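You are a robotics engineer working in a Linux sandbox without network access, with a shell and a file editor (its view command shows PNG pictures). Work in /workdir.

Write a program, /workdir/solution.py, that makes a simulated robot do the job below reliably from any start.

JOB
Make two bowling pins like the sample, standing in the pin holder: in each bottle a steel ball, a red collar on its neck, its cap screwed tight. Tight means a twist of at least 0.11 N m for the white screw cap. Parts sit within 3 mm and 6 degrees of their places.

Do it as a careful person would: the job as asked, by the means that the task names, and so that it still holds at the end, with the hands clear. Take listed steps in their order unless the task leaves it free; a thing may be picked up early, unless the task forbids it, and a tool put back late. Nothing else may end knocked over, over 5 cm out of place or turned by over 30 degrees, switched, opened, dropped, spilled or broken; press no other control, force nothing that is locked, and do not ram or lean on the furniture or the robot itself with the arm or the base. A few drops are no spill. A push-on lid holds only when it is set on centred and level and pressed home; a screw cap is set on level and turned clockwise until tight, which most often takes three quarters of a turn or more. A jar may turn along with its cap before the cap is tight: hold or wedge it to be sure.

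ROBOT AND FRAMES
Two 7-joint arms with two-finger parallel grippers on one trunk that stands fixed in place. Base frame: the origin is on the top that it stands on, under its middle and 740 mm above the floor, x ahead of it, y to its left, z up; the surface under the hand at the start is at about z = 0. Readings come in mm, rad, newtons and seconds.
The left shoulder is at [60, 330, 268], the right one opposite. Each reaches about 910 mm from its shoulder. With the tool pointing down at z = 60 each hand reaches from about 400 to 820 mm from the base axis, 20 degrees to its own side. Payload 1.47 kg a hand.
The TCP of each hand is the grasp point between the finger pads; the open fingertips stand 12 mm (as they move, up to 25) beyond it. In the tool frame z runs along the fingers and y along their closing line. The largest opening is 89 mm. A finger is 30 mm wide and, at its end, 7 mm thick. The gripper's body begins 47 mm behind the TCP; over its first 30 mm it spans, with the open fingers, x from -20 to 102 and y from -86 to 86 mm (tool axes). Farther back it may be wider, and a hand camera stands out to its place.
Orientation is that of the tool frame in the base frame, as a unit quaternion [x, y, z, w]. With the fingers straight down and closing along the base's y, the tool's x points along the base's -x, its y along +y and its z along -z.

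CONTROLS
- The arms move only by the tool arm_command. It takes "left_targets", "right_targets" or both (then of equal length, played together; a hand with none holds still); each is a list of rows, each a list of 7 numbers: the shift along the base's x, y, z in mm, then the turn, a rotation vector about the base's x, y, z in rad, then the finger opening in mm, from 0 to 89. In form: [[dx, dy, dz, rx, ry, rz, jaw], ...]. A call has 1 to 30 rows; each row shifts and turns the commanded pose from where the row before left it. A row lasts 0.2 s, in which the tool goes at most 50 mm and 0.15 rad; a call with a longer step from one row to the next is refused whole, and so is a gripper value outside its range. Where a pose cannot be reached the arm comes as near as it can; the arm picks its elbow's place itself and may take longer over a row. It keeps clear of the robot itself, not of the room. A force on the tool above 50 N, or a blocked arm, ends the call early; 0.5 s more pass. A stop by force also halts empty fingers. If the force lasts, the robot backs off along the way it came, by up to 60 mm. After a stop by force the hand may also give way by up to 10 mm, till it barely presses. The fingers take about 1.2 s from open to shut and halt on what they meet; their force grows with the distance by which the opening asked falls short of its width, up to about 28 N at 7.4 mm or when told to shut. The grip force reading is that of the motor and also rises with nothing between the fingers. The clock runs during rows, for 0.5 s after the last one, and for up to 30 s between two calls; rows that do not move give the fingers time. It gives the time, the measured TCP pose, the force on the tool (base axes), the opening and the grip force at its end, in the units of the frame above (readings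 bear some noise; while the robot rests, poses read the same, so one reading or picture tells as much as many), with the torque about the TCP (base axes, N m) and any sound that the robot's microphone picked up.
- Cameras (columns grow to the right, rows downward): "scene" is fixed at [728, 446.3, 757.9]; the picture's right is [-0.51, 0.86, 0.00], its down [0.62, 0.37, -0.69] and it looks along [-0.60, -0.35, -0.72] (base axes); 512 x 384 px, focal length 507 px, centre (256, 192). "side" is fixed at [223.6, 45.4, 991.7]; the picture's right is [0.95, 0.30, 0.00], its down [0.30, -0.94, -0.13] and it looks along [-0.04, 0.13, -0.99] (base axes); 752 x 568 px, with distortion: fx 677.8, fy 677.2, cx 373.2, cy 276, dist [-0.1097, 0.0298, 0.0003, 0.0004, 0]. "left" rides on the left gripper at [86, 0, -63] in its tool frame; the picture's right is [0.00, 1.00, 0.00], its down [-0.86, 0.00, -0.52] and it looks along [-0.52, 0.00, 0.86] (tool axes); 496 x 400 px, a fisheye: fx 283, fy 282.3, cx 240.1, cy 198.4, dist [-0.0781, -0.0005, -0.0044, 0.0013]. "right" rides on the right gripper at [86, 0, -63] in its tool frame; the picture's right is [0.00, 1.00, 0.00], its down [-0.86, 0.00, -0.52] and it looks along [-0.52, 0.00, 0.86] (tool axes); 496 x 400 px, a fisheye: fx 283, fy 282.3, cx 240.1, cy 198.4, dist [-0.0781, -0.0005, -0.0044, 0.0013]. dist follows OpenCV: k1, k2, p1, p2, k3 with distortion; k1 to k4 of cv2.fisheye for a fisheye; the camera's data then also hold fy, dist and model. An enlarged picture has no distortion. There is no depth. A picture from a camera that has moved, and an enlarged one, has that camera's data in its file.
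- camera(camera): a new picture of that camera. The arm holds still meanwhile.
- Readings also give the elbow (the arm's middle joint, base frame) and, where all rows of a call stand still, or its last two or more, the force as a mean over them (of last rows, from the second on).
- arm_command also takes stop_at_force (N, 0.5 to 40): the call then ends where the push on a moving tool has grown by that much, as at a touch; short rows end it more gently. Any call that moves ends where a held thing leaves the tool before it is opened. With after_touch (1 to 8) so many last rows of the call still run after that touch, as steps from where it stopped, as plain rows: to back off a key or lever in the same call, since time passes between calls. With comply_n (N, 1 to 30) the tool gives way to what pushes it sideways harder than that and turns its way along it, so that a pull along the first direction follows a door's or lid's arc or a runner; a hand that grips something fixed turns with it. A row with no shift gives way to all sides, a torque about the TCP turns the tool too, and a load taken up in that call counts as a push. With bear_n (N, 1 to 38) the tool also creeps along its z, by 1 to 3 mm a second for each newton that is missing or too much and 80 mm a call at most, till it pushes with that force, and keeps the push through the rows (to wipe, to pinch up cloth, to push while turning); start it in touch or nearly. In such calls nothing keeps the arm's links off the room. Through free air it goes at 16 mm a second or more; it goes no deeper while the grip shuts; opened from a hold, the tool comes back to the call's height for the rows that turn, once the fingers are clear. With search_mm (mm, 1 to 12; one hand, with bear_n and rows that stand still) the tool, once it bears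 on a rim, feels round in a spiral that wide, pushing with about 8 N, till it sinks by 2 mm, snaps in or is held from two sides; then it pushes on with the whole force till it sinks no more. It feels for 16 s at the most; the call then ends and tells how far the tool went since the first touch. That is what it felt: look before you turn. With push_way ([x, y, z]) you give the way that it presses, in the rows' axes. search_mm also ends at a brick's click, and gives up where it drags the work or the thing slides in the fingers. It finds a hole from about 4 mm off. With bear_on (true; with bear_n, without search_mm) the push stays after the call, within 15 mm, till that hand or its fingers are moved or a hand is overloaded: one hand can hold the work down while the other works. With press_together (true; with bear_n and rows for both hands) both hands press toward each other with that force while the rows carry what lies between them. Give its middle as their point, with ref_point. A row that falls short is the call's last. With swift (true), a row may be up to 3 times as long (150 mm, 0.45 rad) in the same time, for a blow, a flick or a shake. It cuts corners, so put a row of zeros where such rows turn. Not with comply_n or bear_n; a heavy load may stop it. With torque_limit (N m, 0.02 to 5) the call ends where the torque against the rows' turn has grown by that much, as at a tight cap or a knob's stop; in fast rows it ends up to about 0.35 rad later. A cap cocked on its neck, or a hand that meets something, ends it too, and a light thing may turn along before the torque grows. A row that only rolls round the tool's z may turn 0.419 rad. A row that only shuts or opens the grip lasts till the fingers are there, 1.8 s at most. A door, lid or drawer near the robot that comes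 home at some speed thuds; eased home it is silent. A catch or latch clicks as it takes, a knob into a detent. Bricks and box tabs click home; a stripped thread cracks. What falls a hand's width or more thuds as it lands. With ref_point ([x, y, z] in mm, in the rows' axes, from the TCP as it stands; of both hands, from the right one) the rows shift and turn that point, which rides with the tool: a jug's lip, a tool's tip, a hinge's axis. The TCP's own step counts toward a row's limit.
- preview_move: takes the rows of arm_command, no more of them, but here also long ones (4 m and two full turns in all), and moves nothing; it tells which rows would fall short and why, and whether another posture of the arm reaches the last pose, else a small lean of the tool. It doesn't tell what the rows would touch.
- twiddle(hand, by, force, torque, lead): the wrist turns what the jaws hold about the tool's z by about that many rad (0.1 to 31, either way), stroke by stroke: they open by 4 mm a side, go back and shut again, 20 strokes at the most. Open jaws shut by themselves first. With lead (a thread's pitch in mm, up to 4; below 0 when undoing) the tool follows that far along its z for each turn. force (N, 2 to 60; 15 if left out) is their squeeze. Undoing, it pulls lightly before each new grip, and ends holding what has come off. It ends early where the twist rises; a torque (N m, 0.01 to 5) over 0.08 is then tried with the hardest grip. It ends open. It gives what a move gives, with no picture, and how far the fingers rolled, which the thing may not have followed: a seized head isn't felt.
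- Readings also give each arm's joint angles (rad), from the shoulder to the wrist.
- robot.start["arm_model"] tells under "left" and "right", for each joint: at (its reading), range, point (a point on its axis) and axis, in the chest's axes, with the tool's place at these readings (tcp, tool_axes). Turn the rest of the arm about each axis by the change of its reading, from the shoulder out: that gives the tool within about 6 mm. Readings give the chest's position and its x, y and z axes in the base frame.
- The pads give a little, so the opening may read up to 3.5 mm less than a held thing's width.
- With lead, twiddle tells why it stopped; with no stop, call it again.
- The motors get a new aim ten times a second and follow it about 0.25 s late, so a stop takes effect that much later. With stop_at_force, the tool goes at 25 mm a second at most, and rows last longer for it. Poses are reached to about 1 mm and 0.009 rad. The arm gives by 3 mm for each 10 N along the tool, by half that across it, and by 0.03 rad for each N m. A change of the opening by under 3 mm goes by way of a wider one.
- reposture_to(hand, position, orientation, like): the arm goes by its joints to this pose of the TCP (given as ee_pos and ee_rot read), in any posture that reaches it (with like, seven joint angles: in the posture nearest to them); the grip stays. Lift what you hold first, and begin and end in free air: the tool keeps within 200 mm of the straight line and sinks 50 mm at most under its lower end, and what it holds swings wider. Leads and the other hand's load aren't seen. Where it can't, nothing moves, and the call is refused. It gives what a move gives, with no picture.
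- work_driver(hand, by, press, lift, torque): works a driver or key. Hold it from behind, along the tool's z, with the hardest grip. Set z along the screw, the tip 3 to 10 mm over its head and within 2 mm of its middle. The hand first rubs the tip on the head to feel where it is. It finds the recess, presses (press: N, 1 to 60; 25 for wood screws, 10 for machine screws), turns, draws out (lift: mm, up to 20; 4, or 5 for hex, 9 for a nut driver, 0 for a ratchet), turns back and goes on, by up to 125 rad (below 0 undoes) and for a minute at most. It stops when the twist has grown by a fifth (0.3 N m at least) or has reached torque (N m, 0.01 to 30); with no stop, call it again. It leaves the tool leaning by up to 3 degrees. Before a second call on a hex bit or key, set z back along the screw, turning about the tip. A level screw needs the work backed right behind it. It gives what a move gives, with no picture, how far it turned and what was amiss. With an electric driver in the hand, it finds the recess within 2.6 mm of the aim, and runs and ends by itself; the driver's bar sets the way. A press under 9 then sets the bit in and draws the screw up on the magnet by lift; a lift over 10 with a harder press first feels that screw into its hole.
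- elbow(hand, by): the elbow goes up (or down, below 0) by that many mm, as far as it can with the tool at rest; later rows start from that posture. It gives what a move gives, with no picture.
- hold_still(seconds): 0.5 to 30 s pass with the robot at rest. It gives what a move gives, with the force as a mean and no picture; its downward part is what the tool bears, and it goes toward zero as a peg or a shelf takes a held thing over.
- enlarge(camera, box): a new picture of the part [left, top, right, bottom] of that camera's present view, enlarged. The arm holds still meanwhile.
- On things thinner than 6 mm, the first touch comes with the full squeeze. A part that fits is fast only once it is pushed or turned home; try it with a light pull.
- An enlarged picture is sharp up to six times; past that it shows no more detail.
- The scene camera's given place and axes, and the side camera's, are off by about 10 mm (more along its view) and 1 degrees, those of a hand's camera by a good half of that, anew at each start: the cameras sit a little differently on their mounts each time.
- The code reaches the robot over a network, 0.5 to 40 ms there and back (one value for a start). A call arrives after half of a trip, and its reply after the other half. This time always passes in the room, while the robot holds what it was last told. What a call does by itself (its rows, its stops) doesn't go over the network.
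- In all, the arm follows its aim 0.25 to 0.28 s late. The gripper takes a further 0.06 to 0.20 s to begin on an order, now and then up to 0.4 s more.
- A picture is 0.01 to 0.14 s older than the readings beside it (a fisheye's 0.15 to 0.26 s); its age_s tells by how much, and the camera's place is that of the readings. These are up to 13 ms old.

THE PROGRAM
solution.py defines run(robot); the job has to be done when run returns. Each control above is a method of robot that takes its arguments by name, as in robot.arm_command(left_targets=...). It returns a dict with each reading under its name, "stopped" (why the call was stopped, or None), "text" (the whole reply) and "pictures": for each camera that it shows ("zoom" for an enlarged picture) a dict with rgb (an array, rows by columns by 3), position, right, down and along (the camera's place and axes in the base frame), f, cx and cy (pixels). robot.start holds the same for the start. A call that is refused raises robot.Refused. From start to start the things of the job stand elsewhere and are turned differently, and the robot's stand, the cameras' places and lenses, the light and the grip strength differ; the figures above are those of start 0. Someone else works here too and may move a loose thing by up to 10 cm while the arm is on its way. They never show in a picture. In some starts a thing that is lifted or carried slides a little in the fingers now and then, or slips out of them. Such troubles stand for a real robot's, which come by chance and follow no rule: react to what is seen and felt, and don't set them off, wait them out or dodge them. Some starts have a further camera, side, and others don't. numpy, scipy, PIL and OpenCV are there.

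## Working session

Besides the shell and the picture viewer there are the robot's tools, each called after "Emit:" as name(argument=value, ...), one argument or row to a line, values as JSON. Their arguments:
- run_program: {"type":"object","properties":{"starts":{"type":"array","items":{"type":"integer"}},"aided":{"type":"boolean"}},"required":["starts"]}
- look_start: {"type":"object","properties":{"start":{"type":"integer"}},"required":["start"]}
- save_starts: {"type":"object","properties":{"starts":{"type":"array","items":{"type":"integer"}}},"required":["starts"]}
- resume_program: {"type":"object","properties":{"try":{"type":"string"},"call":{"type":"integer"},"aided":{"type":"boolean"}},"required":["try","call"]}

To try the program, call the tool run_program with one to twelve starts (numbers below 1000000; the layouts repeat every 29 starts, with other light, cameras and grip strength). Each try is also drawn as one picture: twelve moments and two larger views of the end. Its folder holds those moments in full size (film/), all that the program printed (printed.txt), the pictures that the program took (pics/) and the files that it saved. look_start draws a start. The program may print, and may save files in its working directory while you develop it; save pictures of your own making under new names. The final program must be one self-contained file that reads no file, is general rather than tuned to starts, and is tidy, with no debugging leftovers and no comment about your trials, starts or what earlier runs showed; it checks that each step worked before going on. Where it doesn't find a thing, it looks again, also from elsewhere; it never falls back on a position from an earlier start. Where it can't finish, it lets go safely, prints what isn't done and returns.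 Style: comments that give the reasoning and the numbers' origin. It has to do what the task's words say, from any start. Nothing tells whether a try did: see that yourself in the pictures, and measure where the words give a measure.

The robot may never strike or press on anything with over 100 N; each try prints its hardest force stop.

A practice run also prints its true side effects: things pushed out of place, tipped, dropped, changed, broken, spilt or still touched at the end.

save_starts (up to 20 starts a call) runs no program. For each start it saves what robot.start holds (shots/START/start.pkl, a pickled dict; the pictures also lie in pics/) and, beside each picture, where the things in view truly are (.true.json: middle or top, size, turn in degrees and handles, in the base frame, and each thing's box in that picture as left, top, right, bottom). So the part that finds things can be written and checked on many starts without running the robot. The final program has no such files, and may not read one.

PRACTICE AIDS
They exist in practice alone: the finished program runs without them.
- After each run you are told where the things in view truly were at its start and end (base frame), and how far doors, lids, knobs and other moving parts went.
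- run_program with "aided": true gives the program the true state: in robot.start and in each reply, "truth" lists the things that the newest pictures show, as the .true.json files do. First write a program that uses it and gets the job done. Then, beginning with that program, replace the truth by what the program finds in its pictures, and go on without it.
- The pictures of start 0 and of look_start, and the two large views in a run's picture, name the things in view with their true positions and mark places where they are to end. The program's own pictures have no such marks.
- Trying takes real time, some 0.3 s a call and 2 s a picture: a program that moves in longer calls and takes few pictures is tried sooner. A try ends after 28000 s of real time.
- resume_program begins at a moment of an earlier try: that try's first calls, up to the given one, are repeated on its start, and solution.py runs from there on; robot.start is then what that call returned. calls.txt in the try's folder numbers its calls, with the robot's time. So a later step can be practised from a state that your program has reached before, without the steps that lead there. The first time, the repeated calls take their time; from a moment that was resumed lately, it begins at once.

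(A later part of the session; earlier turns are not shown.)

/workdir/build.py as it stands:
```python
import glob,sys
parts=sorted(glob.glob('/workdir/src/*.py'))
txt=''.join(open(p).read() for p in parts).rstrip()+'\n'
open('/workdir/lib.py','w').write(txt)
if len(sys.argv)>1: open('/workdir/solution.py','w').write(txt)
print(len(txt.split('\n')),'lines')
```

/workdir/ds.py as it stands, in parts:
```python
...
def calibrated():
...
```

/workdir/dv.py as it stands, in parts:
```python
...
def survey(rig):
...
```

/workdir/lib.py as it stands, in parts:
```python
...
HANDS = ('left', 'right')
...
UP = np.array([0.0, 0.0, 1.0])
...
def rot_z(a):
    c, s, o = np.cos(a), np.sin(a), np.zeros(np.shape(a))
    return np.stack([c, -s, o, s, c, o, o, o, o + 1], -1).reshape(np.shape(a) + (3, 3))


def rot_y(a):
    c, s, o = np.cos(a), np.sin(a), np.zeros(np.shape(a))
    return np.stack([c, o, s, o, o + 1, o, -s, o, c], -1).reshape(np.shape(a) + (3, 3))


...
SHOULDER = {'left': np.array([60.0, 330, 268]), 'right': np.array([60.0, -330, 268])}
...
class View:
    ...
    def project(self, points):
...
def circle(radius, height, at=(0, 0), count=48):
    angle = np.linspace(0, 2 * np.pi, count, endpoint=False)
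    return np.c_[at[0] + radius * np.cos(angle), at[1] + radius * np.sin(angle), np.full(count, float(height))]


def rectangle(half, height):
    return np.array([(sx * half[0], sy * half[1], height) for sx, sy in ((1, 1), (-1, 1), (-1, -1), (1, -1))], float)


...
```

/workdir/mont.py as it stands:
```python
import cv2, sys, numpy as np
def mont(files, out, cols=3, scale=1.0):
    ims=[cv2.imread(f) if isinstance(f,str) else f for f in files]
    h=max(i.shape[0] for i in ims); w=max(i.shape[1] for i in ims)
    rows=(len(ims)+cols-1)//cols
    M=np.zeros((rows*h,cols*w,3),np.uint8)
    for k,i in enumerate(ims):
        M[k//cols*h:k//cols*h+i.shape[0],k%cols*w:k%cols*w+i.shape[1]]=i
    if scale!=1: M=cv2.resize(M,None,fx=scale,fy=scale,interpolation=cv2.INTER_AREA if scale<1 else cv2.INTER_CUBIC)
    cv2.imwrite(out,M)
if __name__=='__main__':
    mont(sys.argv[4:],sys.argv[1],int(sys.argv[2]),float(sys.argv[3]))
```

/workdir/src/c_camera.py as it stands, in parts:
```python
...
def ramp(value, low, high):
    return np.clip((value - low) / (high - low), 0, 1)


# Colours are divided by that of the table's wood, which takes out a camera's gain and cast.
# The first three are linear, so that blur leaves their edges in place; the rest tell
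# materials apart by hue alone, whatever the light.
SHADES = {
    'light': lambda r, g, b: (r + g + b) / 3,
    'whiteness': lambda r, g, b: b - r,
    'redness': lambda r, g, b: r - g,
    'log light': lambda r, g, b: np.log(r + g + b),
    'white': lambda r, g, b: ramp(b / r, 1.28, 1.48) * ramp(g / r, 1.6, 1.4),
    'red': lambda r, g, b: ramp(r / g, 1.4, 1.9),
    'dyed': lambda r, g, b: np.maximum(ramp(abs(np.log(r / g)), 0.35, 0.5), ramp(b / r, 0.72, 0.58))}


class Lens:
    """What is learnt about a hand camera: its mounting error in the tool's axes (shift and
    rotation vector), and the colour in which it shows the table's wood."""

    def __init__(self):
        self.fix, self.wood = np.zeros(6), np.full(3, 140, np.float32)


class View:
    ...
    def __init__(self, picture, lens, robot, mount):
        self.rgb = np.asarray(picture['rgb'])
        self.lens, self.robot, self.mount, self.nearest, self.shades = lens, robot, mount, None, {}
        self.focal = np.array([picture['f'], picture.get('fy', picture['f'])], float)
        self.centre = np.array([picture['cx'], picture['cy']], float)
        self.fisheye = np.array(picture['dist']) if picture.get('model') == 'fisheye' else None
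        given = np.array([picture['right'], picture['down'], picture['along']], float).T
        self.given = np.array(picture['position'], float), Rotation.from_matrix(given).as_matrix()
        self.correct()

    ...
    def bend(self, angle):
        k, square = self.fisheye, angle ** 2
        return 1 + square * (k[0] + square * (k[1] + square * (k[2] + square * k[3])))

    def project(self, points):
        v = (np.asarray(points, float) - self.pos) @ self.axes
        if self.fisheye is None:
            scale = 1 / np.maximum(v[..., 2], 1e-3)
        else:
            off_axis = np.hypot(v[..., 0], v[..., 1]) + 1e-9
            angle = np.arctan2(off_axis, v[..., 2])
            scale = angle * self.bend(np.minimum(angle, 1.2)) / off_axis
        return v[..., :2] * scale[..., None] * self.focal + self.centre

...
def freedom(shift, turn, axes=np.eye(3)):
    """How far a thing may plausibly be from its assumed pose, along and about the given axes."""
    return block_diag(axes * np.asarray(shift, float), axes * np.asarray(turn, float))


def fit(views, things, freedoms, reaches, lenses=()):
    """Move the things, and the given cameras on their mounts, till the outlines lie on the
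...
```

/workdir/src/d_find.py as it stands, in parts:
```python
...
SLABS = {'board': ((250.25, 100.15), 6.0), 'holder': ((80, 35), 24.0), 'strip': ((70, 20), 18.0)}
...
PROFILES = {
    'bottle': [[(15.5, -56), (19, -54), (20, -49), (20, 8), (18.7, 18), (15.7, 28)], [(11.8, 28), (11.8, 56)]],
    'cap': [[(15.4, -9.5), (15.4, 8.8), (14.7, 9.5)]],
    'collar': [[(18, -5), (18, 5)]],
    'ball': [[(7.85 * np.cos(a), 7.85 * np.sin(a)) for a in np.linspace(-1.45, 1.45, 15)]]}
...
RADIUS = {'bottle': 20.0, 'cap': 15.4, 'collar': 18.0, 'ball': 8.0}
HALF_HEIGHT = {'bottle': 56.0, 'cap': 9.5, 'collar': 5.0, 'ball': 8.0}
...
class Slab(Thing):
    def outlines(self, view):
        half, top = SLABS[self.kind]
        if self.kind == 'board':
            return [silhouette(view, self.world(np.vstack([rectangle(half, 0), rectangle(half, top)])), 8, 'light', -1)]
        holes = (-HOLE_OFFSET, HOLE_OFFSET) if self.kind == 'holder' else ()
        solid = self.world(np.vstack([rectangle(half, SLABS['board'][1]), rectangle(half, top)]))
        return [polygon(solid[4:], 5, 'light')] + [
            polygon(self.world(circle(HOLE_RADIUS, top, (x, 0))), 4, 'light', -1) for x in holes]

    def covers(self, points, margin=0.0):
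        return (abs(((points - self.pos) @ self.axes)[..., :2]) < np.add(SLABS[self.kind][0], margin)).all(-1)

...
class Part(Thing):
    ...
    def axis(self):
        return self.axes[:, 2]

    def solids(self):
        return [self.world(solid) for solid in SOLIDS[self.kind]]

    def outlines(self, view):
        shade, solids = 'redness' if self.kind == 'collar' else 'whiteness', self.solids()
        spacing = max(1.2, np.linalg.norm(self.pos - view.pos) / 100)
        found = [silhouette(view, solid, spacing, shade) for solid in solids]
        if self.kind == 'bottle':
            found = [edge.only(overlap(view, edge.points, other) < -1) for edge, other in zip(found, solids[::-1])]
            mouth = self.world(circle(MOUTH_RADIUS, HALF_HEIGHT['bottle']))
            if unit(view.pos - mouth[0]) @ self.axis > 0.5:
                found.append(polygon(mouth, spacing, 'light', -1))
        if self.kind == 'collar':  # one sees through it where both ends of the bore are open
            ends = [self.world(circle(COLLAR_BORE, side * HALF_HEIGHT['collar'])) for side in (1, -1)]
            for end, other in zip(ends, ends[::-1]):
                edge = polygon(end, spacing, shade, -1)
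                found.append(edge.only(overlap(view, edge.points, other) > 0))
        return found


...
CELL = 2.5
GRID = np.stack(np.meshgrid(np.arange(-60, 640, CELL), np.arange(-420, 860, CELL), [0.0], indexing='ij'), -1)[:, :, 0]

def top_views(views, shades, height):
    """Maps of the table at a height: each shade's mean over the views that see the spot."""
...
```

```bash
cd /workdir; python3 - <<'E'
s=open('src/c_camera.py').read()
s=s.replace("ramp(b / r, 1.28, 1.48) * ramp(g / r, 1.6, 1.4)","ramp(b / r, 1.17, 1.29) * ramp(g / r, 1.6, 1.4)").replace("# materials apart by hue alone, whatever the light.","# materials apart by hue alone: blue over red is 1 for wood, 1.1 for the board, 1.3 to 1.6\n# for white and steel.")
s=s.replace('''        v = (np.asarray(points, float) - self.pos) @ self.axes
''','''        v = (points - self.pos.astype(points.dtype)) @ self.axes.astype(points.dtype)
''').replace("k, square = self.fisheye, angle ** 2","k, square = self.fisheye, angle * angle").replace("self.fisheye = np.array(picture['dist']) if","self.fisheye = [float(k) for k in picture['dist']] if")
open('src/c_camera.py','w').write(s)
s=open('src/d_find.py').read()
s=s.replace("np.arange(-60, 640, CELL), np.arange(-420, 860, CELL)","np.arange(-60, 600, CELL), np.arange(-320, 800, CELL)")
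s+='''def disc(outer, inner=-1.0):
    span = np.arange(-int(outer / CELL), int(outer / CELL) + 1) * CELL
    distance = np.hypot(*np.meshgrid(span, span))
    return ((distance <= outer) & (distance > inner)).astype(np.uint8)


def mean_over(image, shape):
    return cv2.filter2D(image, -1, shape.astype(np.float32) / shape.sum())


def peaks(score, least, apart, most=6):
    """Grid indices of the highest separate peaks."""
    score, found = score.copy(), []
    while len(found) < most and score.max() > least:
        found.append(np.unravel_index(score.argmax(), score.shape))
        score[np.linalg.norm(GRID - GRID[found[-1]], axis=-1) < apart] = 0
    return found


def support(slabs, points):
    """The height of what lies under the points."""
    return np.max([SLABS[slab.kind][1] * slab.covers(points) for slab in slabs], axis=0)


def lying(yaw):
    return rot_z(yaw) @ rot_y(np.pi / 2)


def settle(views, part, slabs):
    """Fit a part that rests on the table; gives the share of its outline that was found.
    A cap or collar may rest aslant on the board's edge, a ball on another part."""
    if part.kind == 'bottle':
        free = freedom([8, 8, 0], [0] * 3) if part.axis[2] > 0.7 else freedom([10, 10, 3], [0.1, 0.1, 0.2])
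    else:
        free = freedom([6] * 3, [0] * 3 if part.kind == 'ball' else [0.2, 0.2, 0])
    share, count = fit(views, [part], [free], (8, 5, 3, 2) if part.kind == 'bottle' else (4, 3, 2))
    rest = support(slabs, part.pos) + HALF_HEIGHT[part.kind]
    if part.kind != 'ball' and part.axis[2] > np.cos(0.1) and abs(part.pos[2] - rest) < 2:
        part.pos[2], part.axes = rest, np.eye(3)
    return share if count > 30 else 0.0


def cloth_domes(cloth):
    """Spheres, sunk half into the table, that cover the clothes; these are up to 80 mm high."""
    depth = cv2.distanceTransform(cloth, cv2.DIST_L2, 5) * CELL
    left, domes = np.minimum(depth, 75), []
    while left.max() > 12:
        index = np.unravel_index(left.argmax(), left.shape)
        domes.append([*GRID[index], left[index] + 8])
        left[np.linalg.norm(GRID - GRID[index], axis=-1) < 0.85 * left[index]] = 0
    return np.reshape(domes, (-1, 4))


def find_parts(views, slabs, known):
    """The loose parts, the sample's place and the clothes. A spot counts as filled where all
    views show a part's colour at it; its outline then has to fit in those views too.
    `known` lists the places of pins that are not loose."""
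    floor = support(slabs, GRID)
    (low, red, dyed), seen = top_views(views, ['white', 'red', 'dyed'], floor + 8)
    middle, shoulder, neck, above = (top_views(views, ['white'], z)[0][0] for z in (floor + 19, 65.0, 100.0, 138.0))
    cloth = ndimage.binary_fill_holes(cv2.morphologyEx(np.uint8(dyed > 0.5), cv2.MORPH_CLOSE, disc(5)))
    cloth = cv2.morphologyEx(np.uint8(cloth), cv2.MORPH_OPEN, disc(23))
    # Wide pale areas are the floor beyond the table's edge and the robot's own feet.
    pale = cv2.morphologyEx(np.uint8((low > 0.4) | (seen < 2)), cv2.MORPH_OPEN, disc(32))
    free = (cloth == 0) & (pale == 0) & (seen >= 2)

    column = mean_over(np.minimum.reduce([middle, shoulder, neck]), disc(8))
    for place in known:
        free &= np.linalg.norm(GRID[..., :2] - place[:2], axis=-1) > 28
    sample = None
    if not known:  # the sample stands on a block, and so is the tallest
        index = peaks(column * mean_over(above, disc(8)) * free * (floor > 0), 0, 30, 1)[0]
        sample = GRID[index]
        free &= np.linalg.norm(GRID - sample, axis=-1) > 32

    span = np.arange(-20, 21) * CELL
    offsets = np.stack(np.meshgrid(span, span, [0.0], indexing='ij'), -1)[:, :, 0]
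    yaws, bars = np.radians(np.arange(0, 180, 12)), []
    for yaw in yaws:
        along, across = np.moveaxis(abs(offsets @ rot_z(yaw))[..., :2], 2, 0)
        bars.append(mean_over(middle, (along < 40) & (across < 15))
                    - mean_over(middle, (along < 35) & (abs(across - 29) < 4)))

    def spot(image, inner, outer):
        return mean_over(image, disc(inner)) - mean_over(image, disc(outer + 5, outer))
    # Largest first, since a bottle's picture would also pass for a cap's or a ball's.
    searches = [
        ('bottle', column, 0.7, lambda i: [(56, np.eye(3))]),
        ('bottle', np.max(bars, 0), 0.5, lambda i: [(20, lying(yaws[np.argmax([bar[i] for bar in bars])] + turn))
                                                    for turn in (0, np.pi)]),
        ('cap', spot(low, 13, 21), 0.45, lambda i: [(9.5, np.eye(3))]),
        ('collar', mean_over(red, disc(18, 11)) - mean_over(red, disc(27, 23)), 0.3, lambda i: [(5, np.eye(3))]),
        ('ball', np.maximum(spot(low, 5, 10), spot(middle, 5, 10)), 0.3, lambda i: [(8, np.eye(3)), (18, np.eye(3))])]
    parts = []
    for kind, score, least, guesses in searches:
        for index in peaks(score * free, least, 1.6 * RADIUS[kind]):
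            place = GRID[index] + floor[index] * UP
            if any(other.holds(place + 10 * UP) and (other.kind == 'collar') == (kind == 'collar') for other in parts):
                continue
            tried = [Part(kind, place + height * UP + 8 * axes[:, 2] * [1, 1, 0], axes) for height, axes in guesses(index)]
            shares = [settle(views, part, slabs) for part in tried]
            best = tried[int(np.argmax(shares))]
            best.share, best.score = max(shares), score[index]
            if best.share > 0.5:
                parts.append(best)
            elif DEBUG: print('   rejected', kind, place, round(best.score, 2), round(best.share, 2))
    return parts, sample, cloth_domes(cloth)

DEBUG = 0

'''
s=s.replace('''    def outlines(self, view):
        shade, solids''','''    def holds(self, point, margin=6.0):
        local = (point - self.pos) @ self.axes
        return np.hypot(*local[:2]) < RADIUS[self.kind] + margin and abs(local[2]) < HALF_HEIGHT[self.kind] + margin

    def outlines(self, view):
        shade, solids''')
open('src/d_find.py','w').write(s)
E
python3 build.py; cat > t5.py <<'E'
from ds import *; import lib; lib.DEBUG=1
for f,views,truth,lens,b,h,s in calibrated():
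    if len(sys.argv)>1 and f.split('start')[1].split('/')[0] not in sys.argv[1:]: continue
    t0=time.time(); parts,sample,domes=find_parts(views,[b,h,s],[]); T=[t for t in truth if kind(t) in PROFILES]; o=[]
    for p in parts:
        t=min([t for t in T if kind(t)==p.kind] or [None],key=lambda t:np.linalg.norm(p.pos-t['centre']) if t else 0)
        if t is None or np.linalg.norm(p.pos-t['centre'])>8: o.append(f'FALSE {p.kind}{p.pos.round()} {p.score:.2f}/{p.share:.2f}'); continue
        T.remove(t); tilt=np.degrees(np.arccos(min(1,p.axis[2])))
        o.append(f"{p.kind[:3]} {p.score:.2f}/{p.share:.2f} e{np.linalg.norm(p.pos-t['centre']):.1f}"+(f" t{tilt:.0f}:{t['tilt']}" if p.kind!='ball' and (tilt or t['tilt']) else ''))
    print(f[14:-11],' | '.join(o),'MISSED' if T else '',[(kind(t),t['centre']) for t in T] or '',(sample-b.pos)[:2].round(),len(domes),'%.1fs'%(time.time()-t0),flush=True)
E
python3 t5.py
```

```text
934 lines
   rejected bottle [  75.  -262.5    0. ] 0.98 0.12
   rejected bottle [ 455. -255.    0.] 0.93 0.23
   rejected bottle [45. 30.  0.] 0.91 0.06
   rejected bottle [455.  -17.5   0. ] 0.9 0.07
   rejected bottle [ 105. -275.    0.] 0.89 0.07
   rejected bottle [145. 715.   0.] 0.6 0.41
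   rejected bottle [-57.5  25.    0. ] 0.53 0.25
   rejected ball [225. 475.   6.] 0.94 0.49
   rejected ball [257.5 582.5   0. ] 0.92 0.37
   rejected ball [150. 665.   0.] 0.66 0.31
   rejected ball [155.  717.5   0. ] 0.53 0.41
   rejected ball [152.5 732.5   0. ] 0.51 0.37
   rejected ball [147.5 785.    0. ] 0.51 0.28
018_start12 bot 0.98/0.92 e0.1 | cap 0.88/0.77 e2.0 | cap 0.85/0.93 e1.5 | col 0.93/0.99 e2.1 t1:0 | col 0.91/1.00 e2.4 t0:0 MISSED [('bottle', [117.0, 111.0, 56.0]), ('ball', [225.0, 475.0, 14.0]), ('ball', [258.0, 584.0, 8.0])] [ -59. -214.] 52 6.2s
   rejected bottle [  95.  -272.5    0. ] 0.96 0.04
   rejected bottle [ 452.5 -260.     0. ] 0.92 0.13
   rejected bottle [ 452.5 -292.5    0. ] 0.92 0.15
   rejected bottle [  65. -260.    0.] 0.89 0.09
   rejected bottle [147.5 557.5   0. ] 0.54 0.38
   rejected bottle [332.5  35.    6. ] 0.53 0.21
   rejected cap [147.5 525.    0. ] 0.47 0.13
   rejected ball [412.5  67.5   0. ] 0.91 0.46
   rejected ball [150.  517.5   0. ] 0.6 0.37
   rejected ball [ -32.5 -320.     0. ] 0.58 0.0
   rejected ball [152.5 597.5   0. ] 0.54 0.45
   rejected ball [157.5 557.5   0. ] 0.53 0.38
018_start17 bot 1.00/0.90 e1.0 | bot 0.99/0.91 e1.0 | cap 0.84/0.92 e1.3 | cap 0.84/0.73 e1.2 | col 0.91/0.99 e2.2 t1:0 | col 0.84/0.98 e2.3 t1:0 | bal 0.95/0.56 e1.2 MISSED [('ball', [411.0, 69.0, 8.0])] [ -54. -202.] 61 6.5s
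   rejected bottle [477.5 137.5   0. ] 1.0 0.11
   rejected bottle [ 505. -320.    0.] 0.98 0.13
   rejected bottle [505.   67.5   0. ] 0.96 0.06
   rejected bottle [502.5 777.5   0. ] 0.94 0.07
   rejected bottle [502.5 507.5   0. ] 0.94 0.07
   rejected bottle [195.  557.5   0. ] 0.53 0.31
   rejected cap [-35. 335.   0.] 0.57 0.28
   rejected cap [195. 595.   0.] 0.49 0.27
   rejected ball [-25.  332.5   0. ] 0.69 0.0
   rejected ball [-15. 320.   0.] 0.61 0.0
   rejected ball [202.5 510.    0. ] 0.59 0.24
   rejected ball [202.5 592.5   0. ] 0.54 0.24
023_start2 bot 1.00/0.83 e0.9 | bot 0.90/0.89 e1.1 t91:90 | cap 0.86/0.93 e1.0 | cap 0.79/0.85 e0.9 | col 0.90/0.98 e2.5 t0:0 | col 0.88/0.98 e2.6 t1:0 | bal 0.93/0.66 e1.0 | bal 0.90/0.51 e2.1   [ -52. -200.] 67 6.4s
   rejected bottle [  95. -275.    0.] 0.99 0.05
   rejected bottle [457.5 535.    0. ] 0.92 0.1
   rejected bottle [457.5 567.5   0. ] 0.9 0.04
   rejected bottle [  65.  -262.5    0. ] 0.87 0.12
   rejected bottle [52.5 15.   0. ] 0.86 0.12
   rejected bottle [-60.   22.5   0. ] 0.67 0.26
   rejected bottle [147.5 507.5   0. ] 0.52 0.38
   rejected bottle [397.5  62.5   0. ] 0.51 0.22
   rejected cap [-35. 335.   0.] 0.64 0.23
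   rejected ball [147.5  -7.5   0. ] 0.91 0.35
   rejected ball [152.5 460.    0. ] 0.6 0.32
   rejected ball [157.5 515.    0. ] 0.56 0.36
   rejected ball [155.  542.5   0. ] 0.55 0.38
   rejected ball [-35.  327.5   0. ] 0.54 0.0
023_start20 bot 1.00/0.88 e2.0 | bot 0.77/0.87 e2.5 t90:90 | cap 0.86/0.70 e1.6 | cap 0.85/0.70 e1.1 | col 0.94/0.96 e1.4 | col 0.83/0.93 e0.8 | bal 0.88/0.52 e1.4 MISSED [('ball', [148.0, -6.0, 8.0])] [ -55. -204.] 54 7.4s
   rejected bottle [  77.5 -267.5    0. ] 0.98 0.1
   rejected bottle [ 105. -285.    0.] 0.96 0.1
   rejected bottle [47.5 30.   0. ] 0.89 0.07
   rejected bottle [ 455. -305.    0.] 0.89 0.14
   rejected bottle [145. 510.   0.] 0.6 0.39
   rejected cap [-37.5 335.    0. ] 0.58 0.21
   rejected cap [320. 100.   6.] 0.5 0.0
   rejected ball [150.  467.5   0. ] 0.57 0.34
   rejected ball [155. 510.   0.] 0.51 0.5
   rejected ball [152.5 550.    0. ] 0.5 0.39
023_start3 bot 1.00/0.85 e1.5 | bot 0.99/0.84 e0.7 | cap 0.85/0.89 e0.6 | cap 0.85/0.89 e1.0 | col 0.95/0.94 e2.2 t17:18 | col 0.79/0.86 e0.7 | bal 0.97/0.81 e0.9 | bal 0.92/0.51 e1.1   [ -53. -205.] 54 6.4s
   rejected bottle [  77.5 -262.5    0. ] 0.94 0.1
   rejected bottle [505.  512.5   0. ] 0.89 0.04
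   rejected bottle [505. 655.   0.] 0.89 0.05
   rejected bottle [ 107.5 -280.     0. ] 0.89 0.13
   rejected bottle [-60.   22.5   0. ] 0.6 0.24
   rejected cap [-32.5 335.    0. ] 0.63 0.19
   rejected cap [197.5 597.5   0. ] 0.47 0.28
   rejected ball [390.  20.   6.] 0.93 0.5
   rejected ball [-27.5 330.    0. ] 0.66 0.0
   rejected ball [202.5 510.    0. ] 0.59 0.29
   rejected ball [205. 545.   0.] 0.57 0.42
   rejected ball [205. 525.   0.] 0.56 0.33
025_start1 bot 0.99/0.94 e1.0 | bot 0.98/0.85 e1.0 | cap 0.83/0.98 e0.5 t22:22 | cap 0.81/0.91 e1.1 | col 0.93/0.99 e2.8 t1:0 | col 0.80/0.94 e2.7 t1:0 | bal 0.92/0.54 e3.0 MISSED [('ball', [390.0, 22.0, 14.0])] [ -52. -203.] 66 6.8s
   rejected bottle [505. 580.   0.] 0.96 0.02
   rejected bottle [502.5 235.    0. ] 0.96 0.1
   rejected bottle [505.  697.5   0. ] 0.95 0.07
   rejected bottle [ 487.5 -305.     0. ] 0.95 0.04
   rejected bottle [505. 630.   0.] 0.95 0.03
   rejected bottle [  -7.5 -305.     0. ] 0.52 0.44
   rejected bottle [245.  -72.5   6. ] 0.5 0.17
   rejected cap [-35. 335.   0.] 0.66 0.0
   rejected cap [247.5 -55.    6. ] 0.51 0.2
   rejected cap [287.5 407.5   6. ] 0.46 0.1
   rejected ball [350.  282.5  18. ] 0.96 0.46
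   rejected ball [-40. 330.   0.] 0.61 0.0
   rejected ball [202.5 507.5   0. ] 0.6 0.32
   rejected ball [205. 595.   0.] 0.6 0.23
   rejected ball [ -35. -320.    0.] 0.57 0.0
025_start10 bot 0.97/0.81 e1.7 | cap 0.84/0.97 e0.7 | cap 0.70/0.90 e1.0 t21:21 | col 0.92/0.97 e3.0 t2:0 | col 0.90/0.99 e2.3 t1:0 | bal 0.91/0.53 e2.1 MISSED [('bottle', [363.0, 123.0, 62.0]), ('ball', [349.0, 284.0, 26.0])] [ 57. -39.] 64 6.9s
   rejected bottle [  80. -265.    0.] 0.96 0.11
   rejected bottle [ 455.  -292.5    0. ] 0.93 0.17
   rejected bottle [55.   7.5  0. ] 0.89 0.09
   rejected bottle [455. 520.   0.] 0.87 0.13
   rejected bottle [-57.5  25.    0. ] 0.6 0.22
   rejected bottle [147.5 660.    0. ] 0.59 0.39
   rejected bottle [305.  497.5   6. ] 0.52 0.25
   rejected cap [-32.5 335.    0. ] 0.62 0.0
   rejected cap [147.5 627.5   0. ] 0.47 0.11
   rejected ball [110. 215.   0.] 0.92 0.45
   rejected ball [-30. 330.   0.] 0.64 0.0
   rejected ball [150. 615.   0.] 0.63 0.36
   rejected ball [132.5 680.    0. ] 0.54 0.47
   rejected ball [157.5 660.    0. ] 0.53 0.4
025_start11 bot 1.00/0.96 e0.9 | bot 0.99/0.77 e1.5 | cap 0.93/0.77 e1.6 | cap 0.77/0.82 e1.3 t12:14 | col 0.96/0.93 e2.3 t2:0 | col 0.89/0.99 e2.2 t1:0 | bal 0.94/0.50 e2.8 MISSED [('ball', [112.0, 215.0, 8.0])] [ -55. -212.] 64 7.3s
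   rejected bottle [502.5 565.    0. ] 0.95 0.11
   rejected bottle [505.  282.5   0. ] 0.94 0.06
   rejected bottle [505.  90.   0.] 0.94 0.03
   rejected bottle [505. 420.   0.] 0.94 0.13
   rejected bottle [195.  662.5   0. ] 0.65 0.29
   rejected bottle [397.5 215.    6. ] 0.62 0.22
   rejected bottle [-60.  327.5   0. ] 0.51 0.14
   rejected bottle [197.5 630.    0. ] 0.5 0.21
   rejected cap [-42.5 342.5   0. ] 0.56 0.25
   rejected cap [195. 650.   0.] 0.5 0.41
   rejected collar [275. 770.   0.] 0.37 0.17
   rejected ball [165.  497.5   0. ] 0.95 0.5
   rejected ball [200.  617.5   0. ] 0.59 0.26
   rejected ball [ -15. -320.    0.] 0.53 0.0
   rejected ball [202.5 700.    0. ] 0.52 0.38
   rejected ball [185. 680.   0.] 0.52 0.45
025_start14 bot 1.00/0.91 e0.4 | bot 1.00/0.94 e0.9 | cap 0.82/0.86 e0.9 | cap 0.77/0.84 e1.0 | col 0.87/0.99 e1.7 | col 0.86/0.93 e2.8 t2:0 | bal 0.93/0.52 e6.5 MISSED [('ball', [165.0, 497.0, 8.0])] [ -52. -202.] 68 8.4s
   rejected bottle [  80.  -262.5    0. ] 0.96 0.07
   rejected bottle [452.5 565.    0. ] 0.91 0.02
   rejected bottle [455.  90.   0.] 0.88 0.03
   rejected bottle [ 110. -280.    0.] 0.88 0.09
   rejected bottle [145.  507.5   0. ] 0.58 0.38
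   rejected cap [300. 120.   6.] 0.48 0.0
   rejected ball [390.   32.5   0. ] 0.96 0.39
   rejected ball [152.5 462.5   0. ] 0.6 0.36
   rejected ball [155.  507.5   0. ] 0.55 0.36
   rejected ball [150.  547.5   0. ] 0.53 0.35
   rejected ball [  22.5 -242.5    0. ] 0.5 0.0
025_start15 bot 1.00/0.91 e1.2 | bot 1.00/0.93 e0.3 | cap 0.83/0.89 e1.2 | cap 0.83/0.96 e1.2 | col 0.94/0.88 e2.6 t3:0 | col 0.92/0.96 e2.2 t2:0 | bal 0.92/0.56 e1.1 MISSED [('ball', [389.0, 32.0, 8.0])] [ -52. -203.] 55 7.2s
   rejected bottle [  95.  -272.5    0. ] 0.98 0.05
   rejected bottle [502.5 652.5   0. ] 0.93 0.04
   rejected bottle [ 507.5 -307.5    0. ] 0.92 0.13
   rejected bottle [502.5 620.    0. ] 0.92 0.05
   rejected bottle [55. 10.  0.] 0.88 0.11
   rejected bottle [-60.   22.5   0. ] 0.59 0.25
   rejected bottle [410.  162.5   0. ] 0.53 0.15
   rejected cap [-35. 335.   0.] 0.59 0.18
   rejected cap [195.  592.5   0. ] 0.51 0.31
   rejected ball [177.5 167.5   0. ] 0.85 0.38
   rejected ball [-25. 330.   0.] 0.72 0.0
   rejected ball [-12.5 320.    0. ] 0.55 0.0
   rejected ball [205.  557.5   0. ] 0.55 0.4
   rejected ball [202.5 592.5   0. ] 0.54 0.28
025_start21 bot 0.97/0.92 e0.6 | bot 0.98/0.92 e1.7 t91:90 | cap 0.85/0.89 e1.1 | cap 0.81/0.71 e0.5 | col 0.92/0.99 e2.2 t1:0 | col 0.91/0.95 e1.6 t12:13 | bal 0.89/0.53 e2.2 MISSED [('ball', [179.0, 169.0, 8.0])] [ -52. -202.] 62 7.9s
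   rejected bottle [  82.5 -262.5    0. ] 0.97 0.1
   rejected bottle [ 505. -125.    0.] 0.94 0.14
   rejected bottle [505. 510.   0.] 0.94 0.1
   rejected bottle [ 505. -235.    0.] 0.94 0.13
   rejected bottle [505.  -92.5   0. ] 0.93 0.04
   rejected bottle [-60.   22.5   0. ] 0.57 0.25
   rejected cap [-37.5 335.    0. ] 0.54 0.24
   rejected ball [170.  502.5   0. ] 0.92 0.42
   rejected ball [185. 435.   0.] 0.9 0.38
   rejected ball [202.5 695.    0. ] 0.59 0.35
   rejected ball [202.5 642.5   0. ] 0.56 0.43
   rejected ball [ -20. -320.    0.] 0.56 0.0
   rejected ball [202.5 622.5   0. ] 0.55 0.33
025_start22 bot 0.95/0.93 e0.7 | cap 0.88/0.76 e0.4 t9:0 | cap 0.86/0.79 e0.8 | col 0.87/0.98 e2.5 t1:0 | col 0.78/0.73 e2.5 t4:11 MISSED [('ball', [171.0, 502.0, 8.0]), ('bottle', [395.0, 72.0, 62.0]), ('ball', [186.0, 434.0, 8.0])] [  81. -182.] 65 6.8s
   rejected bottle [  85.  -267.5    0. ] 0.98 0.07
   rejected bottle [52.5 17.5  0. ] 0.92 0.13
   rejected bottle [ 455.  -277.5    0. ] 0.88 0.14
   rejected bottle [ 452.5 -310.     0. ] 0.87 0.15
   rejected bottle [-60.   22.5   0. ] 0.63 0.24
   rejected bottle [147.5 507.5   0. ] 0.51 0.33
   rejected bottle [162.5  25.    6. ] 0.5 0.13
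   rejected cap [-35. 335.   0.] 0.6 0.19
   rejected ball [385.  197.5   0. ] 0.91 0.47
   rejected ball [150. 465.   0.] 0.59 0.33
   rejected ball [155.  542.5   0. ] 0.56 0.35
   rejected ball [-35. 330.   0.] 0.56 0.0
   rejected ball [157.5 505.    0. ] 0.55 0.37
025_start24 bot 1.00/0.97 e0.6 | bot 0.98/0.89 e0.7 | cap 0.83/0.95 e0.8 | cap 0.77/0.95 e0.7 t14:14 | col 0.95/0.97 e2.3 t2:0 | col 0.89/0.98 e2.5 t2:0 | bal 0.97/0.64 e2.0 MISSED [('ball', [383.0, 199.0, 8.0])] [ -52. -205.] 52 7.6s
   rejected bottle [  75.  -262.5    0. ] 0.96 0.15
   rejected bottle [505. 135.   0.] 0.95 0.03
   rejected bottle [505.  -32.5   0. ] 0.94 0.02
   rejected bottle [505.  102.5   0. ] 0.94 0.03
   rejected bottle [-60.  20.   0.] 0.58 0.24
   rejected bottle [195.  662.5   0. ] 0.55 0.3
   rejected bottle [  22.5 -280.     0. ] 0.51 0.2
   rejected cap [335. 345.   6.] 0.49 0.08
   rejected cap [192.5 700.    0. ] 0.47 0.41
   rejected collar [275.  772.5   0. ] 0.32 0.19
   rejected ball [195.  227.5   0. ] 0.92 0.47
   rejected ball [200.  612.5   0. ] 0.61 0.28
   rejected ball [202.5 627.5   0. ] 0.55 0.44
   rejected ball [200.  657.5   0. ] 0.54 0.42
   rejected ball [200. 700.   0.] 0.54 0.35
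025_start27 bot 1.00/0.92 e1.3 | bot 0.99/0.90 e1.0 | cap 0.85/0.92 e0.9 | cap 0.72/0.86 e1.7 t12:15 | col 0.93/0.97 e2.9 t1:0 | col 0.91/0.97 e2.8 t1:0 | bal 0.93/0.55 e1.4 MISSED [('ball', [196.0, 228.0, 8.0])] [ -52. -201.] 65 7.3s
   rejected bottle [  72.5 -262.5    0. ] 0.97 0.13
   rejected bottle [50. 25.  0.] 0.9 0.08
   rejected bottle [455.  -5.   0.] 0.89 0.05
   rejected bottle [ 455. -275.    0.] 0.89 0.15
   rejected bottle [-60.   22.5   0. ] 0.64 0.21
   rejected bottle [145.  712.5   0. ] 0.58 0.41
   rejected cap [-37.5 337.5   0. ] 0.56 0.17
   rejected ball [150.  667.5   0. ] 0.61 0.44
   rejected ball [152.5 750.    0. ] 0.55 0.38
   rejected ball [150.  682.5   0. ] 0.52 0.41
025_start28 bot 1.00/0.87 e1.1 | bot 1.00/0.85 e0.6 | cap 0.88/0.91 e1.4 | cap 0.80/0.98 e1.1 | col 0.94/0.96 e2.2 t2:0 | col 0.82/0.95 e2.3 t0:0 | bal 0.97/0.53 e5.3 | bal 0.95/0.52 e1.6 | FALSE ball[133. 734.  21.] 0.54/0.52   [ -57. -215.] 57 6.9s
   rejected bottle [  87.5 -270.     0. ] 0.99 0.04
   rejected bottle [50.  17.5  0. ] 0.91 0.14
   rejected bottle [ 455.  -282.5    0. ] 0.91 0.16
   rejected bottle [ 452.5 -315.     0. ] 0.88 0.13
   rejected bottle [-60.   22.5   0. ] 0.6 0.27
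   rejected bottle [145. 510.   0.] 0.53 0.39
   rejected cap [-40.  337.5   0. ] 0.46 0.14
   rejected ball [295.  132.5   6. ] 0.94 0.48
   rejected ball [112.5  12.5   0. ] 0.91 0.39
   rejected ball [152.5 460.    0. ] 0.6 0.32
   rejected ball [152.5 547.5   0. ] 0.54 0.38
   rejected ball [155. 510.   0.] 0.53 0.38
   rejected ball [150. 475.   0.] 0.53 0.34
025_start6 bot 1.00/0.89 e1.1 | bot 1.00/0.95 e1.1 | cap 0.90/0.71 e1.7 | cap 0.85/0.98 e0.9 t21:22 | col 0.94/0.97 e3.1 t10:11 | col 0.88/0.98 e2.7 t1:0 MISSED [('ball', [296.0, 133.0, 14.0]), ('ball', [114.0, 13.0, 8.0])] [ -54. -202.] 51 6.9s
   rejected bottle [480.   87.5   0. ] 1.0 0.1
   rejected bottle [  80. -265.    0.] 0.98 0.11
   rejected bottle [ 107.5 -282.5    0. ] 0.95 0.12
   rejected bottle [502.5 567.5   0. ] 0.92 0.02
   rejected bottle [ 502.5 -207.5    0. ] 0.92 0.06
   rejected bottle [195.  562.5   0. ] 0.63 0.36
   rejected bottle [-57.5  25.    0. ] 0.62 0.22
   rejected bottle [290. 405.   6.] 0.58 0.14
   rejected cap [297.5 377.5   6. ] 0.5 0.0
   rejected cap [-40. 335.   0.] 0.49 0.16
   rejected ball [145. 165.   0.] 0.79 0.32
   rejected ball [200. 515.   0.] 0.57 0.28
   rejected ball [200. 530.   0.] 0.52 0.4
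   rejected ball [205. 560.   0.] 0.52 0.33
   rejected ball [202.5 592.5   0. ] 0.5 0.36
025_start8 bot 1.00/0.90 e1.1 | bot 0.86/0.86 e1.9 t91:90 | cap 0.81/0.82 e1.4 | cap 0.81/0.87 e0.9 | col 0.89/0.95 e2.8 t0:0 | col 0.84/0.92 e3.3 t1:0 | bal 0.89/0.52 e1.7 MISSED [('ball', [147.0, 167.0, 8.0])] [ -54. -204.] 63 7.9s
```

```bash
cd /workdir; python3 - <<'E'
s=open('src/c_camera.py').read()
i=s.index('# Colours are divided'); j=s.index('class Lens')
s=s[:i]+'''# Colours are divided by that of the table's wood, which takes out a camera's gain and cast.
# Materials are told apart by hue, whatever the light: blue over red is then 1 for wood,
# 1.1 for the board, and 1.3 to 1.6 for white plastic and steel.
SHADES = {
    'light': lambda r, g, b: (r + g + b) / 3,
    'log light': lambda r, g, b: np.log(r + g + b),
    'whiteness': lambda r, g, b: np.log(b / r),
    'redness': lambda r, g, b: np.clip(np.log(r / g), 0, 0.9),
    'white': lambda r, g, b: ramp(b / r, 1.17, 1.29) * ramp(g / r, 1.6, 1.4),
    'red': lambda r, g, b: ramp(r / g, 1.4, 1.9),
    'dyed': lambda r, g, b: np.maximum(ramp(abs(np.log(r / g)), 0.35, 0.5), ramp(b / r, 0.72, 0.58))}


'''+s[j:]
open('src/c_camera.py','w').write(s)
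s=open('src/d_find.py').read()
s=s.replace('''    free = (cloth == 0) & (pale == 0) & (seen >= 2)

    column = mean_over(np.minimum.reduce([middle, shoulder, neck]), disc(8))
    for place in known:
        free &= np.linalg.norm(GRID[..., :2] - place[:2], axis=-1) > 28
    sample = None
    if not known:  # the sample stands on a block, and so is the tallest
        index = peaks(column * mean_over(above, disc(8)) * free * (floor > 0), 0, 30, 1)[0]
        sample = GRID[index]
        free &= np.linalg.norm(GRID - sample, axis=-1) > 32
''','''    free = (cloth == 0) & (cv2.dilate(pale, disc(5)) == 0) & (seen >= 2) & (GRID[..., 0] > -10)
    sample = None
    if not known:  # the sample stands on a block, and so is the tallest
        tall = mean_over(np.minimum.reduce([shoulder, neck, above]), disc(12))
        sample = Part('bottle', GRID[peaks(tall * (floor > 0), 0, 30, 1)[0]] + 85 * UP)
        sample.share = fit(views, [sample], [freedom([8, 8, 4], [0] * 3)], (8, 5, 3))[0]
        known = [sample.pos]
    for place, radius in [(place, 30) for place in known] + [(SHOULDER[hand], 70) for hand in HANDS] + [(UP, 55)]:
        free &= np.linalg.norm(GRID[..., :2] - place[:2], axis=-1) > radius
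''').replace("('bottle', column, 0.7,","('bottle', spot(np.minimum.reduce([middle, shoulder, neck]), 10, 33), 0.5,").replace("spot(middle, 5, 10)), 0.3,","spot(middle, 5, 10)), 0.55,").replace("('cap', spot(low, 13, 21), 0.45","('cap', spot(low, 13, 21), 0.5")
open('src/d_find.py','w').write(s)
E
python3 build.py; sed -i "s/lib.DEBUG=1/lib.DEBUG=len(sys.argv)>1/; s/(sample-b.pos)\[:2\].round(),len(domes)/(sample.pos-b.pos).round(1),round(sample.share,2)/; s/{p.kind\[:3\]} {p.score:.2f}\/{p.share:.2f} e/{p.kind[:3]} {100*p.score:.0f}\/{100*p.share:.0f} e/; s/' | '/'|'/" t5.py; python3 t5.py
```

```text
932 lines
018_start12 bot 85/93 e0.1|bot 68/75 e1.1|cap 88/96 e2.2 t3:0|cap 85/81 e2.2 t6:0|col 93/97 e0.5|col 91/100 e0.8|bal 94/82 e2.0 MISSED [('ball', [258.0, 584.0, 8.0])] [ -60.  -204.5   94.3] 0.45 6.2s
018_start17 bot 91/92 e1.0|bot 77/81 e0.7|cap 84/87 e1.9 t6:0|cap 84/89 e1.9 t5:0|col 91/97 e0.6|col 84/87 e0.8|bal 95/99 e2.1|bal 91/69 e1.7   [ -60.1 -204.6   85.9] 0.61 6.0s
023_start2 bot 80/84 e1.0|bot 90/98 e1.6 t90:90|cap 86/98 e1.0|cap 79/87 e1.3|col 90/98 e1.2|col 88/94 e1.3|bal 93/98 e1.7|bal 90/75 e2.6   [ -57.7 -199.4   79.4] 0.2 6.1s
023_start20 bot 84/87 e2.0|bot 77/92 e3.0 t90:90|cap 86/89 e2.9 t3:0|cap 85/89 e1.0|col 94/74 e1.4 t6:0|col 83/88 e0.9|bal 91/56 e0.6|bal 88/78 e2.0   [ -60.1 -204.7   86.6] 0.62 5.8s
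023_start3 bot 74/86 e1.5|bot 70/84 e0.8|cap 85/100 e0.8|cap 85/99 e1.1|col 95/79 e0.7 t12:18|col 79/66 e0.8 t8:0|bal 97/92 e0.5|bal 92/94 e1.2   [ -59.5 -205.2   85.8] 0.61 5.2s
025_start1 bot 88/96 e1.1|bot 71/90 e1.0|cap 83/85 e0.8 t18:22|cap 81/93 e0.7|col 93/74 e1.7 t7:0|col 80/90 e0.9|bal 93/88 e2.4|bal 92/79 e0.7   [ -59.2 -205.7   85.8] 0.55 5.0s
025_start10 bot 74/76 e1.8|cap 84/88 e0.8|cap 70/90 e1.7 t18:21|col 92/92 e1.5 t7:0|col 90/98 e0.5|bal 96/62 e1.7|bal 91/88 e0.9 MISSED [('bottle', [363.0, 123.0, 62.0])] [ 54.1 -36.9  62.8] 0.89 5.4s
025_start11 bot 91/90 e1.0|bot 78/81 e1.4|cap 93/95 e1.7|cap 77/85 e2.1 t12:14|col 96/77 e1.4 t8:0|col 89/94 e0.5|bal 94/91 e1.3|bal 92/74 e0.6   [ -60.1 -205.3   85.5] 0.56 5.6s
025_start14 bot 89/89 e0.7|bot 86/86 e0.9|cap 82/90 e1.0|cap 77/84 e1.0|col 87/97 e1.5|col 86/88 e1.1|bal 95/68 e0.9|bal 93/73 e1.4   [ -59.2 -204.9   93.2] 0.37 6.1s
025_start15 bot 86/91 e0.4|bot 77/86 e1.3|cap 83/91 e1.4|cap 83/86 e2.2 t6:0|col 94/75 e2.8 t10:0|col 92/97 e0.9|bal 96/66 e1.5|bal 92/100 e1.8   [ -59.1 -204.1   85.5] 0.6 5.2s
025_start21 bot 83/93 e0.6|bot 98/99 e2.4 t90:90|cap 85/93 e1.2|cap 81/86 e2.1 t6:0|col 92/99 e0.4|col 91/97 e0.8 t14:13|bal 89/81 e1.5|bal 85/58 e0.9   [ -58.6 -204.2   85.8] 0.53 5.8s
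025_start22 bot 91/94 e0.9|bot 81/94 e0.8|cap 88/94 e1.5 t9:0|cap 86/92 e1.8 t4:0|col 87/98 e1.4|col 78/77 e1.6 t12:11 MISSED [('ball', [171.0, 502.0, 8.0]), ('ball', [186.0, 434.0, 8.0])] [ -59.1 -204.1   93.3] 0.49 5.3s
025_start24 bot 94/92 e0.4|bot 85/94 e0.6|cap 83/96 e0.9|cap 77/82 e1.5 t12:14|col 95/76 e1.4 t9:0|col 89/83 e0.5|bal 97/89 e0.4|bal 91/74 e0.8   [ -59.8 -205.    85.2] 0.6 6.0s
025_start27 bot 92/90 e1.4|bot 85/81 e1.0|cap 85/98 e0.8|cap 72/87 e1.7 t13:15|col 93/98 e2.0|col 91/97 e1.9|bal 93/96 e2.4|bal 92/64 e1.2   [ -58.9 -205.8   93.7] 0.41 5.8s
025_start28 bot 85/87 e1.1|bot 78/68 e0.7|cap 88/97 e1.4|cap 80/99 e1.3|col 94/74 e1.7 t9:0|col 82/85 e0.8|bal 97/84 e1.5|bal 95/80 e3.0   [ -59.7 -204.8   93.2] 0.42 4.8s
025_start6 bot 93/85 e0.9|bot 93/94 e1.2|cap 90/92 e2.5 t5:0|cap 85/93 e1.2 t15:22|col 94/90 e2.0 t13:11|col 88/96 e1.0|bal 94/83 e1.7|bal 91/53 e5.8   [ -59.8 -204.2   89.6] 0.54 4.8s
025_start8 bot 96/91 e0.9|bot 86/71 e2.2 t90:90|cap 81/97 e2.0 t5:0|cap 81/92 e1.2|col 89/85 e1.5 t6:0|col 84/88 e2.0|bal 89/100 e0.7|bal 79/58 e2.2   [ -59.7 -205.    84.8] 0.5 5.6s
```

```bash
cd /workdir; python3 - <<'E'
s=open('src/c_camera.py').read()
s=s.replace("""    'whiteness': lambda r, g, b: np.log(b / r),
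    'redness': lambda r, g, b: np.clip(np.log(r / g), 0, 0.9),
""","""    'whiteness': lambda r, g, b: b - r,
    'steel': lambda r, g, b: np.minimum(b - r, 0.38),
    'redness': lambda r, g, b: np.clip(r - g, 0, 0.4),
""")
open('src/c_camera.py','w').write(s)
s=open('src/d_find.py').read()
s=s.replace("shade, solids = 'redness' if self.kind == 'collar' else 'whiteness', self.solids()","shade, solids = {'collar': 'redness', 'ball': 'steel'}.get(self.kind, 'whiteness'), self.solids()")
s=s.replace("np.minimum.reduce([shoulder, neck, above]), disc(12))","np.minimum(shoulder, above), disc(10))").replace("""[freedom([8, 8, 4], [0] * 3)], (8, 5, 3))""","""[freedom([8, 8, 0], [0] * 3)], (8, 5, 3))""").replace("+ 85 * UP)","+ 86 * UP)")
s=s.replace("if best.share > 0.5:","if best.share > 0.5 or (kind == 'ball' and best.score > 0.75):")
open('src/d_find.py','w').write(s)
E
python3 build.py; sed -i "s/e{np.linalg.norm(p.pos-t\['centre'\]):.1f}/e{flat_gap(p.pos,t['centre']):.1f},{p.pos[2]-t['centre'][2]:.0f}/" t5.py; python3 t5.py
```

```text
933 lines
018_start12 bot 85/92 e0.1,0|bot 68/75 e1.0,0|cap 88/77 e1.9,-0|cap 85/93 e1.4,-0|col 93/97 e0.8,2 t0:0|col 91/99 e0.8,2 t1:0|bal 94/57 e1.1,-2|bal 92/51 e1.3,4   [ -60.2 -204.6   86. ] 0.57 5.7s
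018_start17 bot 91/90 e1.0,0|bot 77/91 e1.0,0|cap 84/92 e1.2,-0|cap 84/73 e1.1,-0|col 91/98 e0.2,2 t0:0|col 84/94 e0.7,2 t2:0|bal 95/65 e1.1,1|bal 91/52 e1.7,0   [ -60.2 -204.5   86. ] 0.61 6.2s
023_start2 bot 80/83 e0.9,0|bot 90/89 e0.9,1 t91:90|cap 86/93 e0.8,-0|cap 79/85 e0.8,-0|col 90/97 e1.1,3 t1:0|col 88/97 e1.4,3 t2:0|bal 93/78 e0.9,1|bal 90/59 e1.8,1   [ -58.8 -204.3   86. ] 0.6 5.8s
023_start20 bot 84/88 e2.0,0|bot 77/87 e2.1,1 t90:90|cap 86/70 e1.5,-0|cap 85/70 e0.9,-0|col 94/90 e1.5,0|col 83/90 e0.8,0|bal 91/50 e1.7,-0|bal 88/61 e1.0,-1   [ -60.3 -204.9   86. ] 0.61 5.9s
023_start3 bot 74/85 e1.5,0|bot 70/84 e0.7,0|cap 85/89 e0.4,-0|cap 85/89 e0.9,-0|col 95/89 e0.9,2 t18:18|col 79/77 e1.0,2 t7:0|bal 97/97 e0.3,1|bal 92/70 e0.2,3   [ -59.7 -205.4   86. ] 0.61 5.2s
025_start1 bot 88/94 e1.0,0|bot 71/85 e1.0,0|cap 83/98 e0.5,-0 t22:22|cap 81/91 e0.9,-0|col 93/91 e0.8,3 t2:0|col 80/93 e1.1,2 t2:0|bal 93/62 e1.6,0|bal 92/57 e1.0,-2   [ -59.5 -205.9   86. ] 0.54 5.1s
025_start10 bot 86/91 e1.0,0|bot 74/81 e1.7,0|cap 84/97 e0.5,-0|cap 70/90 e1.0,0 t21:21|col 92/91 e1.5,3 t3:0|col 90/98 e0.0,3 t1:0|bal 96/60 e0.8,-1|bal 91/73 e1.3,-0   [ -59.3 -203.9   86. ] 0.6 5.1s
025_start11 bot 91/96 e0.9,0|bot 78/77 e1.5,0|cap 93/77 e1.5,-0|cap 77/82 e1.2,0 t12:14|col 96/89 e0.8,3 t4:0|col 89/94 e1.0,0|bal 94/65 e0.7,-1|bal 92/52 e0.8,0   [ -60.2 -205.3   86. ] 0.58 5.7s
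025_start14 bot 89/91 e0.4,0|bot 86/94 e0.9,0|cap 82/86 e0.7,-0|cap 77/84 e0.8,-0|col 87/97 e2.0,2 t2:0|col 86/90 e1.7,3 t2:0|bal 95/56 e1.2,0|bal 93/61 e0.9,1   [ -59.5 -205.1   86. ] 0.59 6.5s
025_start15 bot 86/93 e0.3,0|bot 77/91 e1.2,0|cap 83/89 e1.1,-0|cap 83/96 e1.1,-0|col 94/86 e0.5,3 t4:0|col 92/96 e0.9,2 t1:0|bal 96/48 e0.8,-1|bal 92/65 e0.9,0   [ -59.2 -204.2   86. ] 0.59 5.5s
025_start21 bot 83/92 e0.6,0|bot 98/92 e0.9,1 t91:90|cap 85/89 e1.0,-0|cap 81/71 e0.2,-0|col 92/97 e0.6,3 t2:0|col 91/95 e0.7,2 t12:13|bal 89/56 e1.9,-1|bal 85/41 e2.4,1   [ -58.8 -204.2   86. ] 0.53 6.1s
025_start22 bot 91/89 e0.8,0|bot 81/93 e0.7,0|cap 88/76 e0.2,0 t9:0|cap 86/79 e0.7,-0|col 87/86 e1.0,2 t1:0|col 78/74 e1.3,2 t10:11|bal 92/43 e2.2,3|bal 90/40 e2.0,4   [ -59.2 -204.3   86. ] 0.55 5.3s
025_start24 bot 94/97 e0.6,0|bot 85/89 e0.7,0|cap 83/95 e0.7,-0|cap 77/95 e0.1,1 t14:14|col 95/87 e0.7,3 t5:0|col 89/90 e1.2,2 t3:0|bal 97/73 e0.7,-1|bal 91/54 e1.4,0   [ -60.  -205.2   86. ] 0.61 6.4s
025_start27 bot 92/92 e1.3,0|bot 85/90 e1.0,0|cap 85/92 e0.8,-0|cap 72/86 e1.7,0 t12:15|col 93/97 e1.7,3 t1:0|col 91/96 e1.9,2 t2:0|bal 93/73 e1.4,1|bal 92/48 e1.0,-2   [ -58.8 -205.9   86. ] 0.56 6.0s
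025_start28 bot 85/87 e1.1,0|bot 78/85 e0.6,0|cap 88/91 e1.3,-0|cap 80/98 e1.0,-0|col 94/86 e0.9,3 t4:0|col 82/95 e0.7,3 t1:0|bal 97/62 e0.6,-0|bal 95/58 e0.6,-1   [ -60.  -205.6   86. ] 0.54 5.8s
025_start6 bot 93/89 e1.1,0|bot 93/95 e1.1,0|cap 90/71 e1.6,-0|cap 85/98 e0.8,0 t21:22|col 94/96 e1.2,3 t12:11|col 88/97 e0.8,3 t2:0|bal 94/54 e1.5,-0|bal 91/40 e2.1,6   [ -60.1 -204.5   86. ] 0.57 5.6s
025_start8 bot 96/90 e1.1,0|bot 86/86 e1.6,1 t91:90|cap 81/82 e1.3,-0|cap 81/87 e0.8,-0|col 89/93 e1.1,3 t3:0|col 84/92 e1.5,3 t1:0|bal 89/68 e0.4,-1|bal 79/36 e1.8,-3   [ -59.8 -205.2   86. ] 0.56 7.0s
```

```bash
cd /workdir; cat > t2.py <<'E'
from ds import *; from mont import mont
ims=[]
for f,views,truth,lens,b,h,s in calibrated():
    if not f.endswith('start17/survey.pkl'): continue
    for v in views:
        u,w=v.project(np.array([30,0,60.])).astype(int)
        if not(0<u<496 and 0<w<400): continue
        im=cv2.resize(cv2.copyMakeBorder(v.rgb[...,::-1],200,200,200,200,0)[w+130:w+270,u+130:u+270],None,fx=3,fy=3,interpolation=cv2.INTER_CUBIC)
        for P,c in((circle(48,0),(0,255,0)),(circle(48,45),(0,255,255)),(rectangle((93,27),100)-[18,0,0],(0,0,255))):
            cv2.polylines(im,[np.int32((v.project(P)-[u-70,w-70]+.5)*3)],True,c,1)
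        ims.append(im)
mont(ims,'v/m.png',3,1)
E
python3 t2.py; ls runs/*/pics/*zoom*.png | head -20
```

```text
runs/003_start0/pics/002_zoom.png
runs/003_start0/pics/003_zoom.png
runs/003_start0/pics/004_zoom.png
runs/003_start0/pics/005_zoom.png
runs/003_start0/pics/017_zoom.png
runs/004_start0/pics/019_zoom.png
runs/004_start0/pics/029_zoom.png
runs/004_start0/pics/039_zoom.png
runs/004_start0/pics/047_zoom.png
runs/004_start0/pics/058_zoom.png
runs/004_start0/pics/067_zoom.png
runs/004_start0/pics/076_zoom.png
runs/005_start0/pics/005_zoom.png
runs/005_start0/pics/007_zoom.png
runs/005_start0/pics/009_zoom.png
runs/005_start0/pics/015_zoom.png
runs/005_start0/pics/020_zoom.png
runs/006_start16/pics/005_zoom.png
runs/006_start16/pics/011_zoom.png
runs/006_start16/pics/017_zoom.png
```

```bash
cd /workdir; python3 mont.py v/z.png 6 0.6 runs/00[4-9]*/pics/*zoom*.png runs/01*/pics/*zoom*.png; ls runs/00[4-9]*/pics/*zoom*.png runs/01*/pics/*zoom*.png | wc -l
```

```text
55
```

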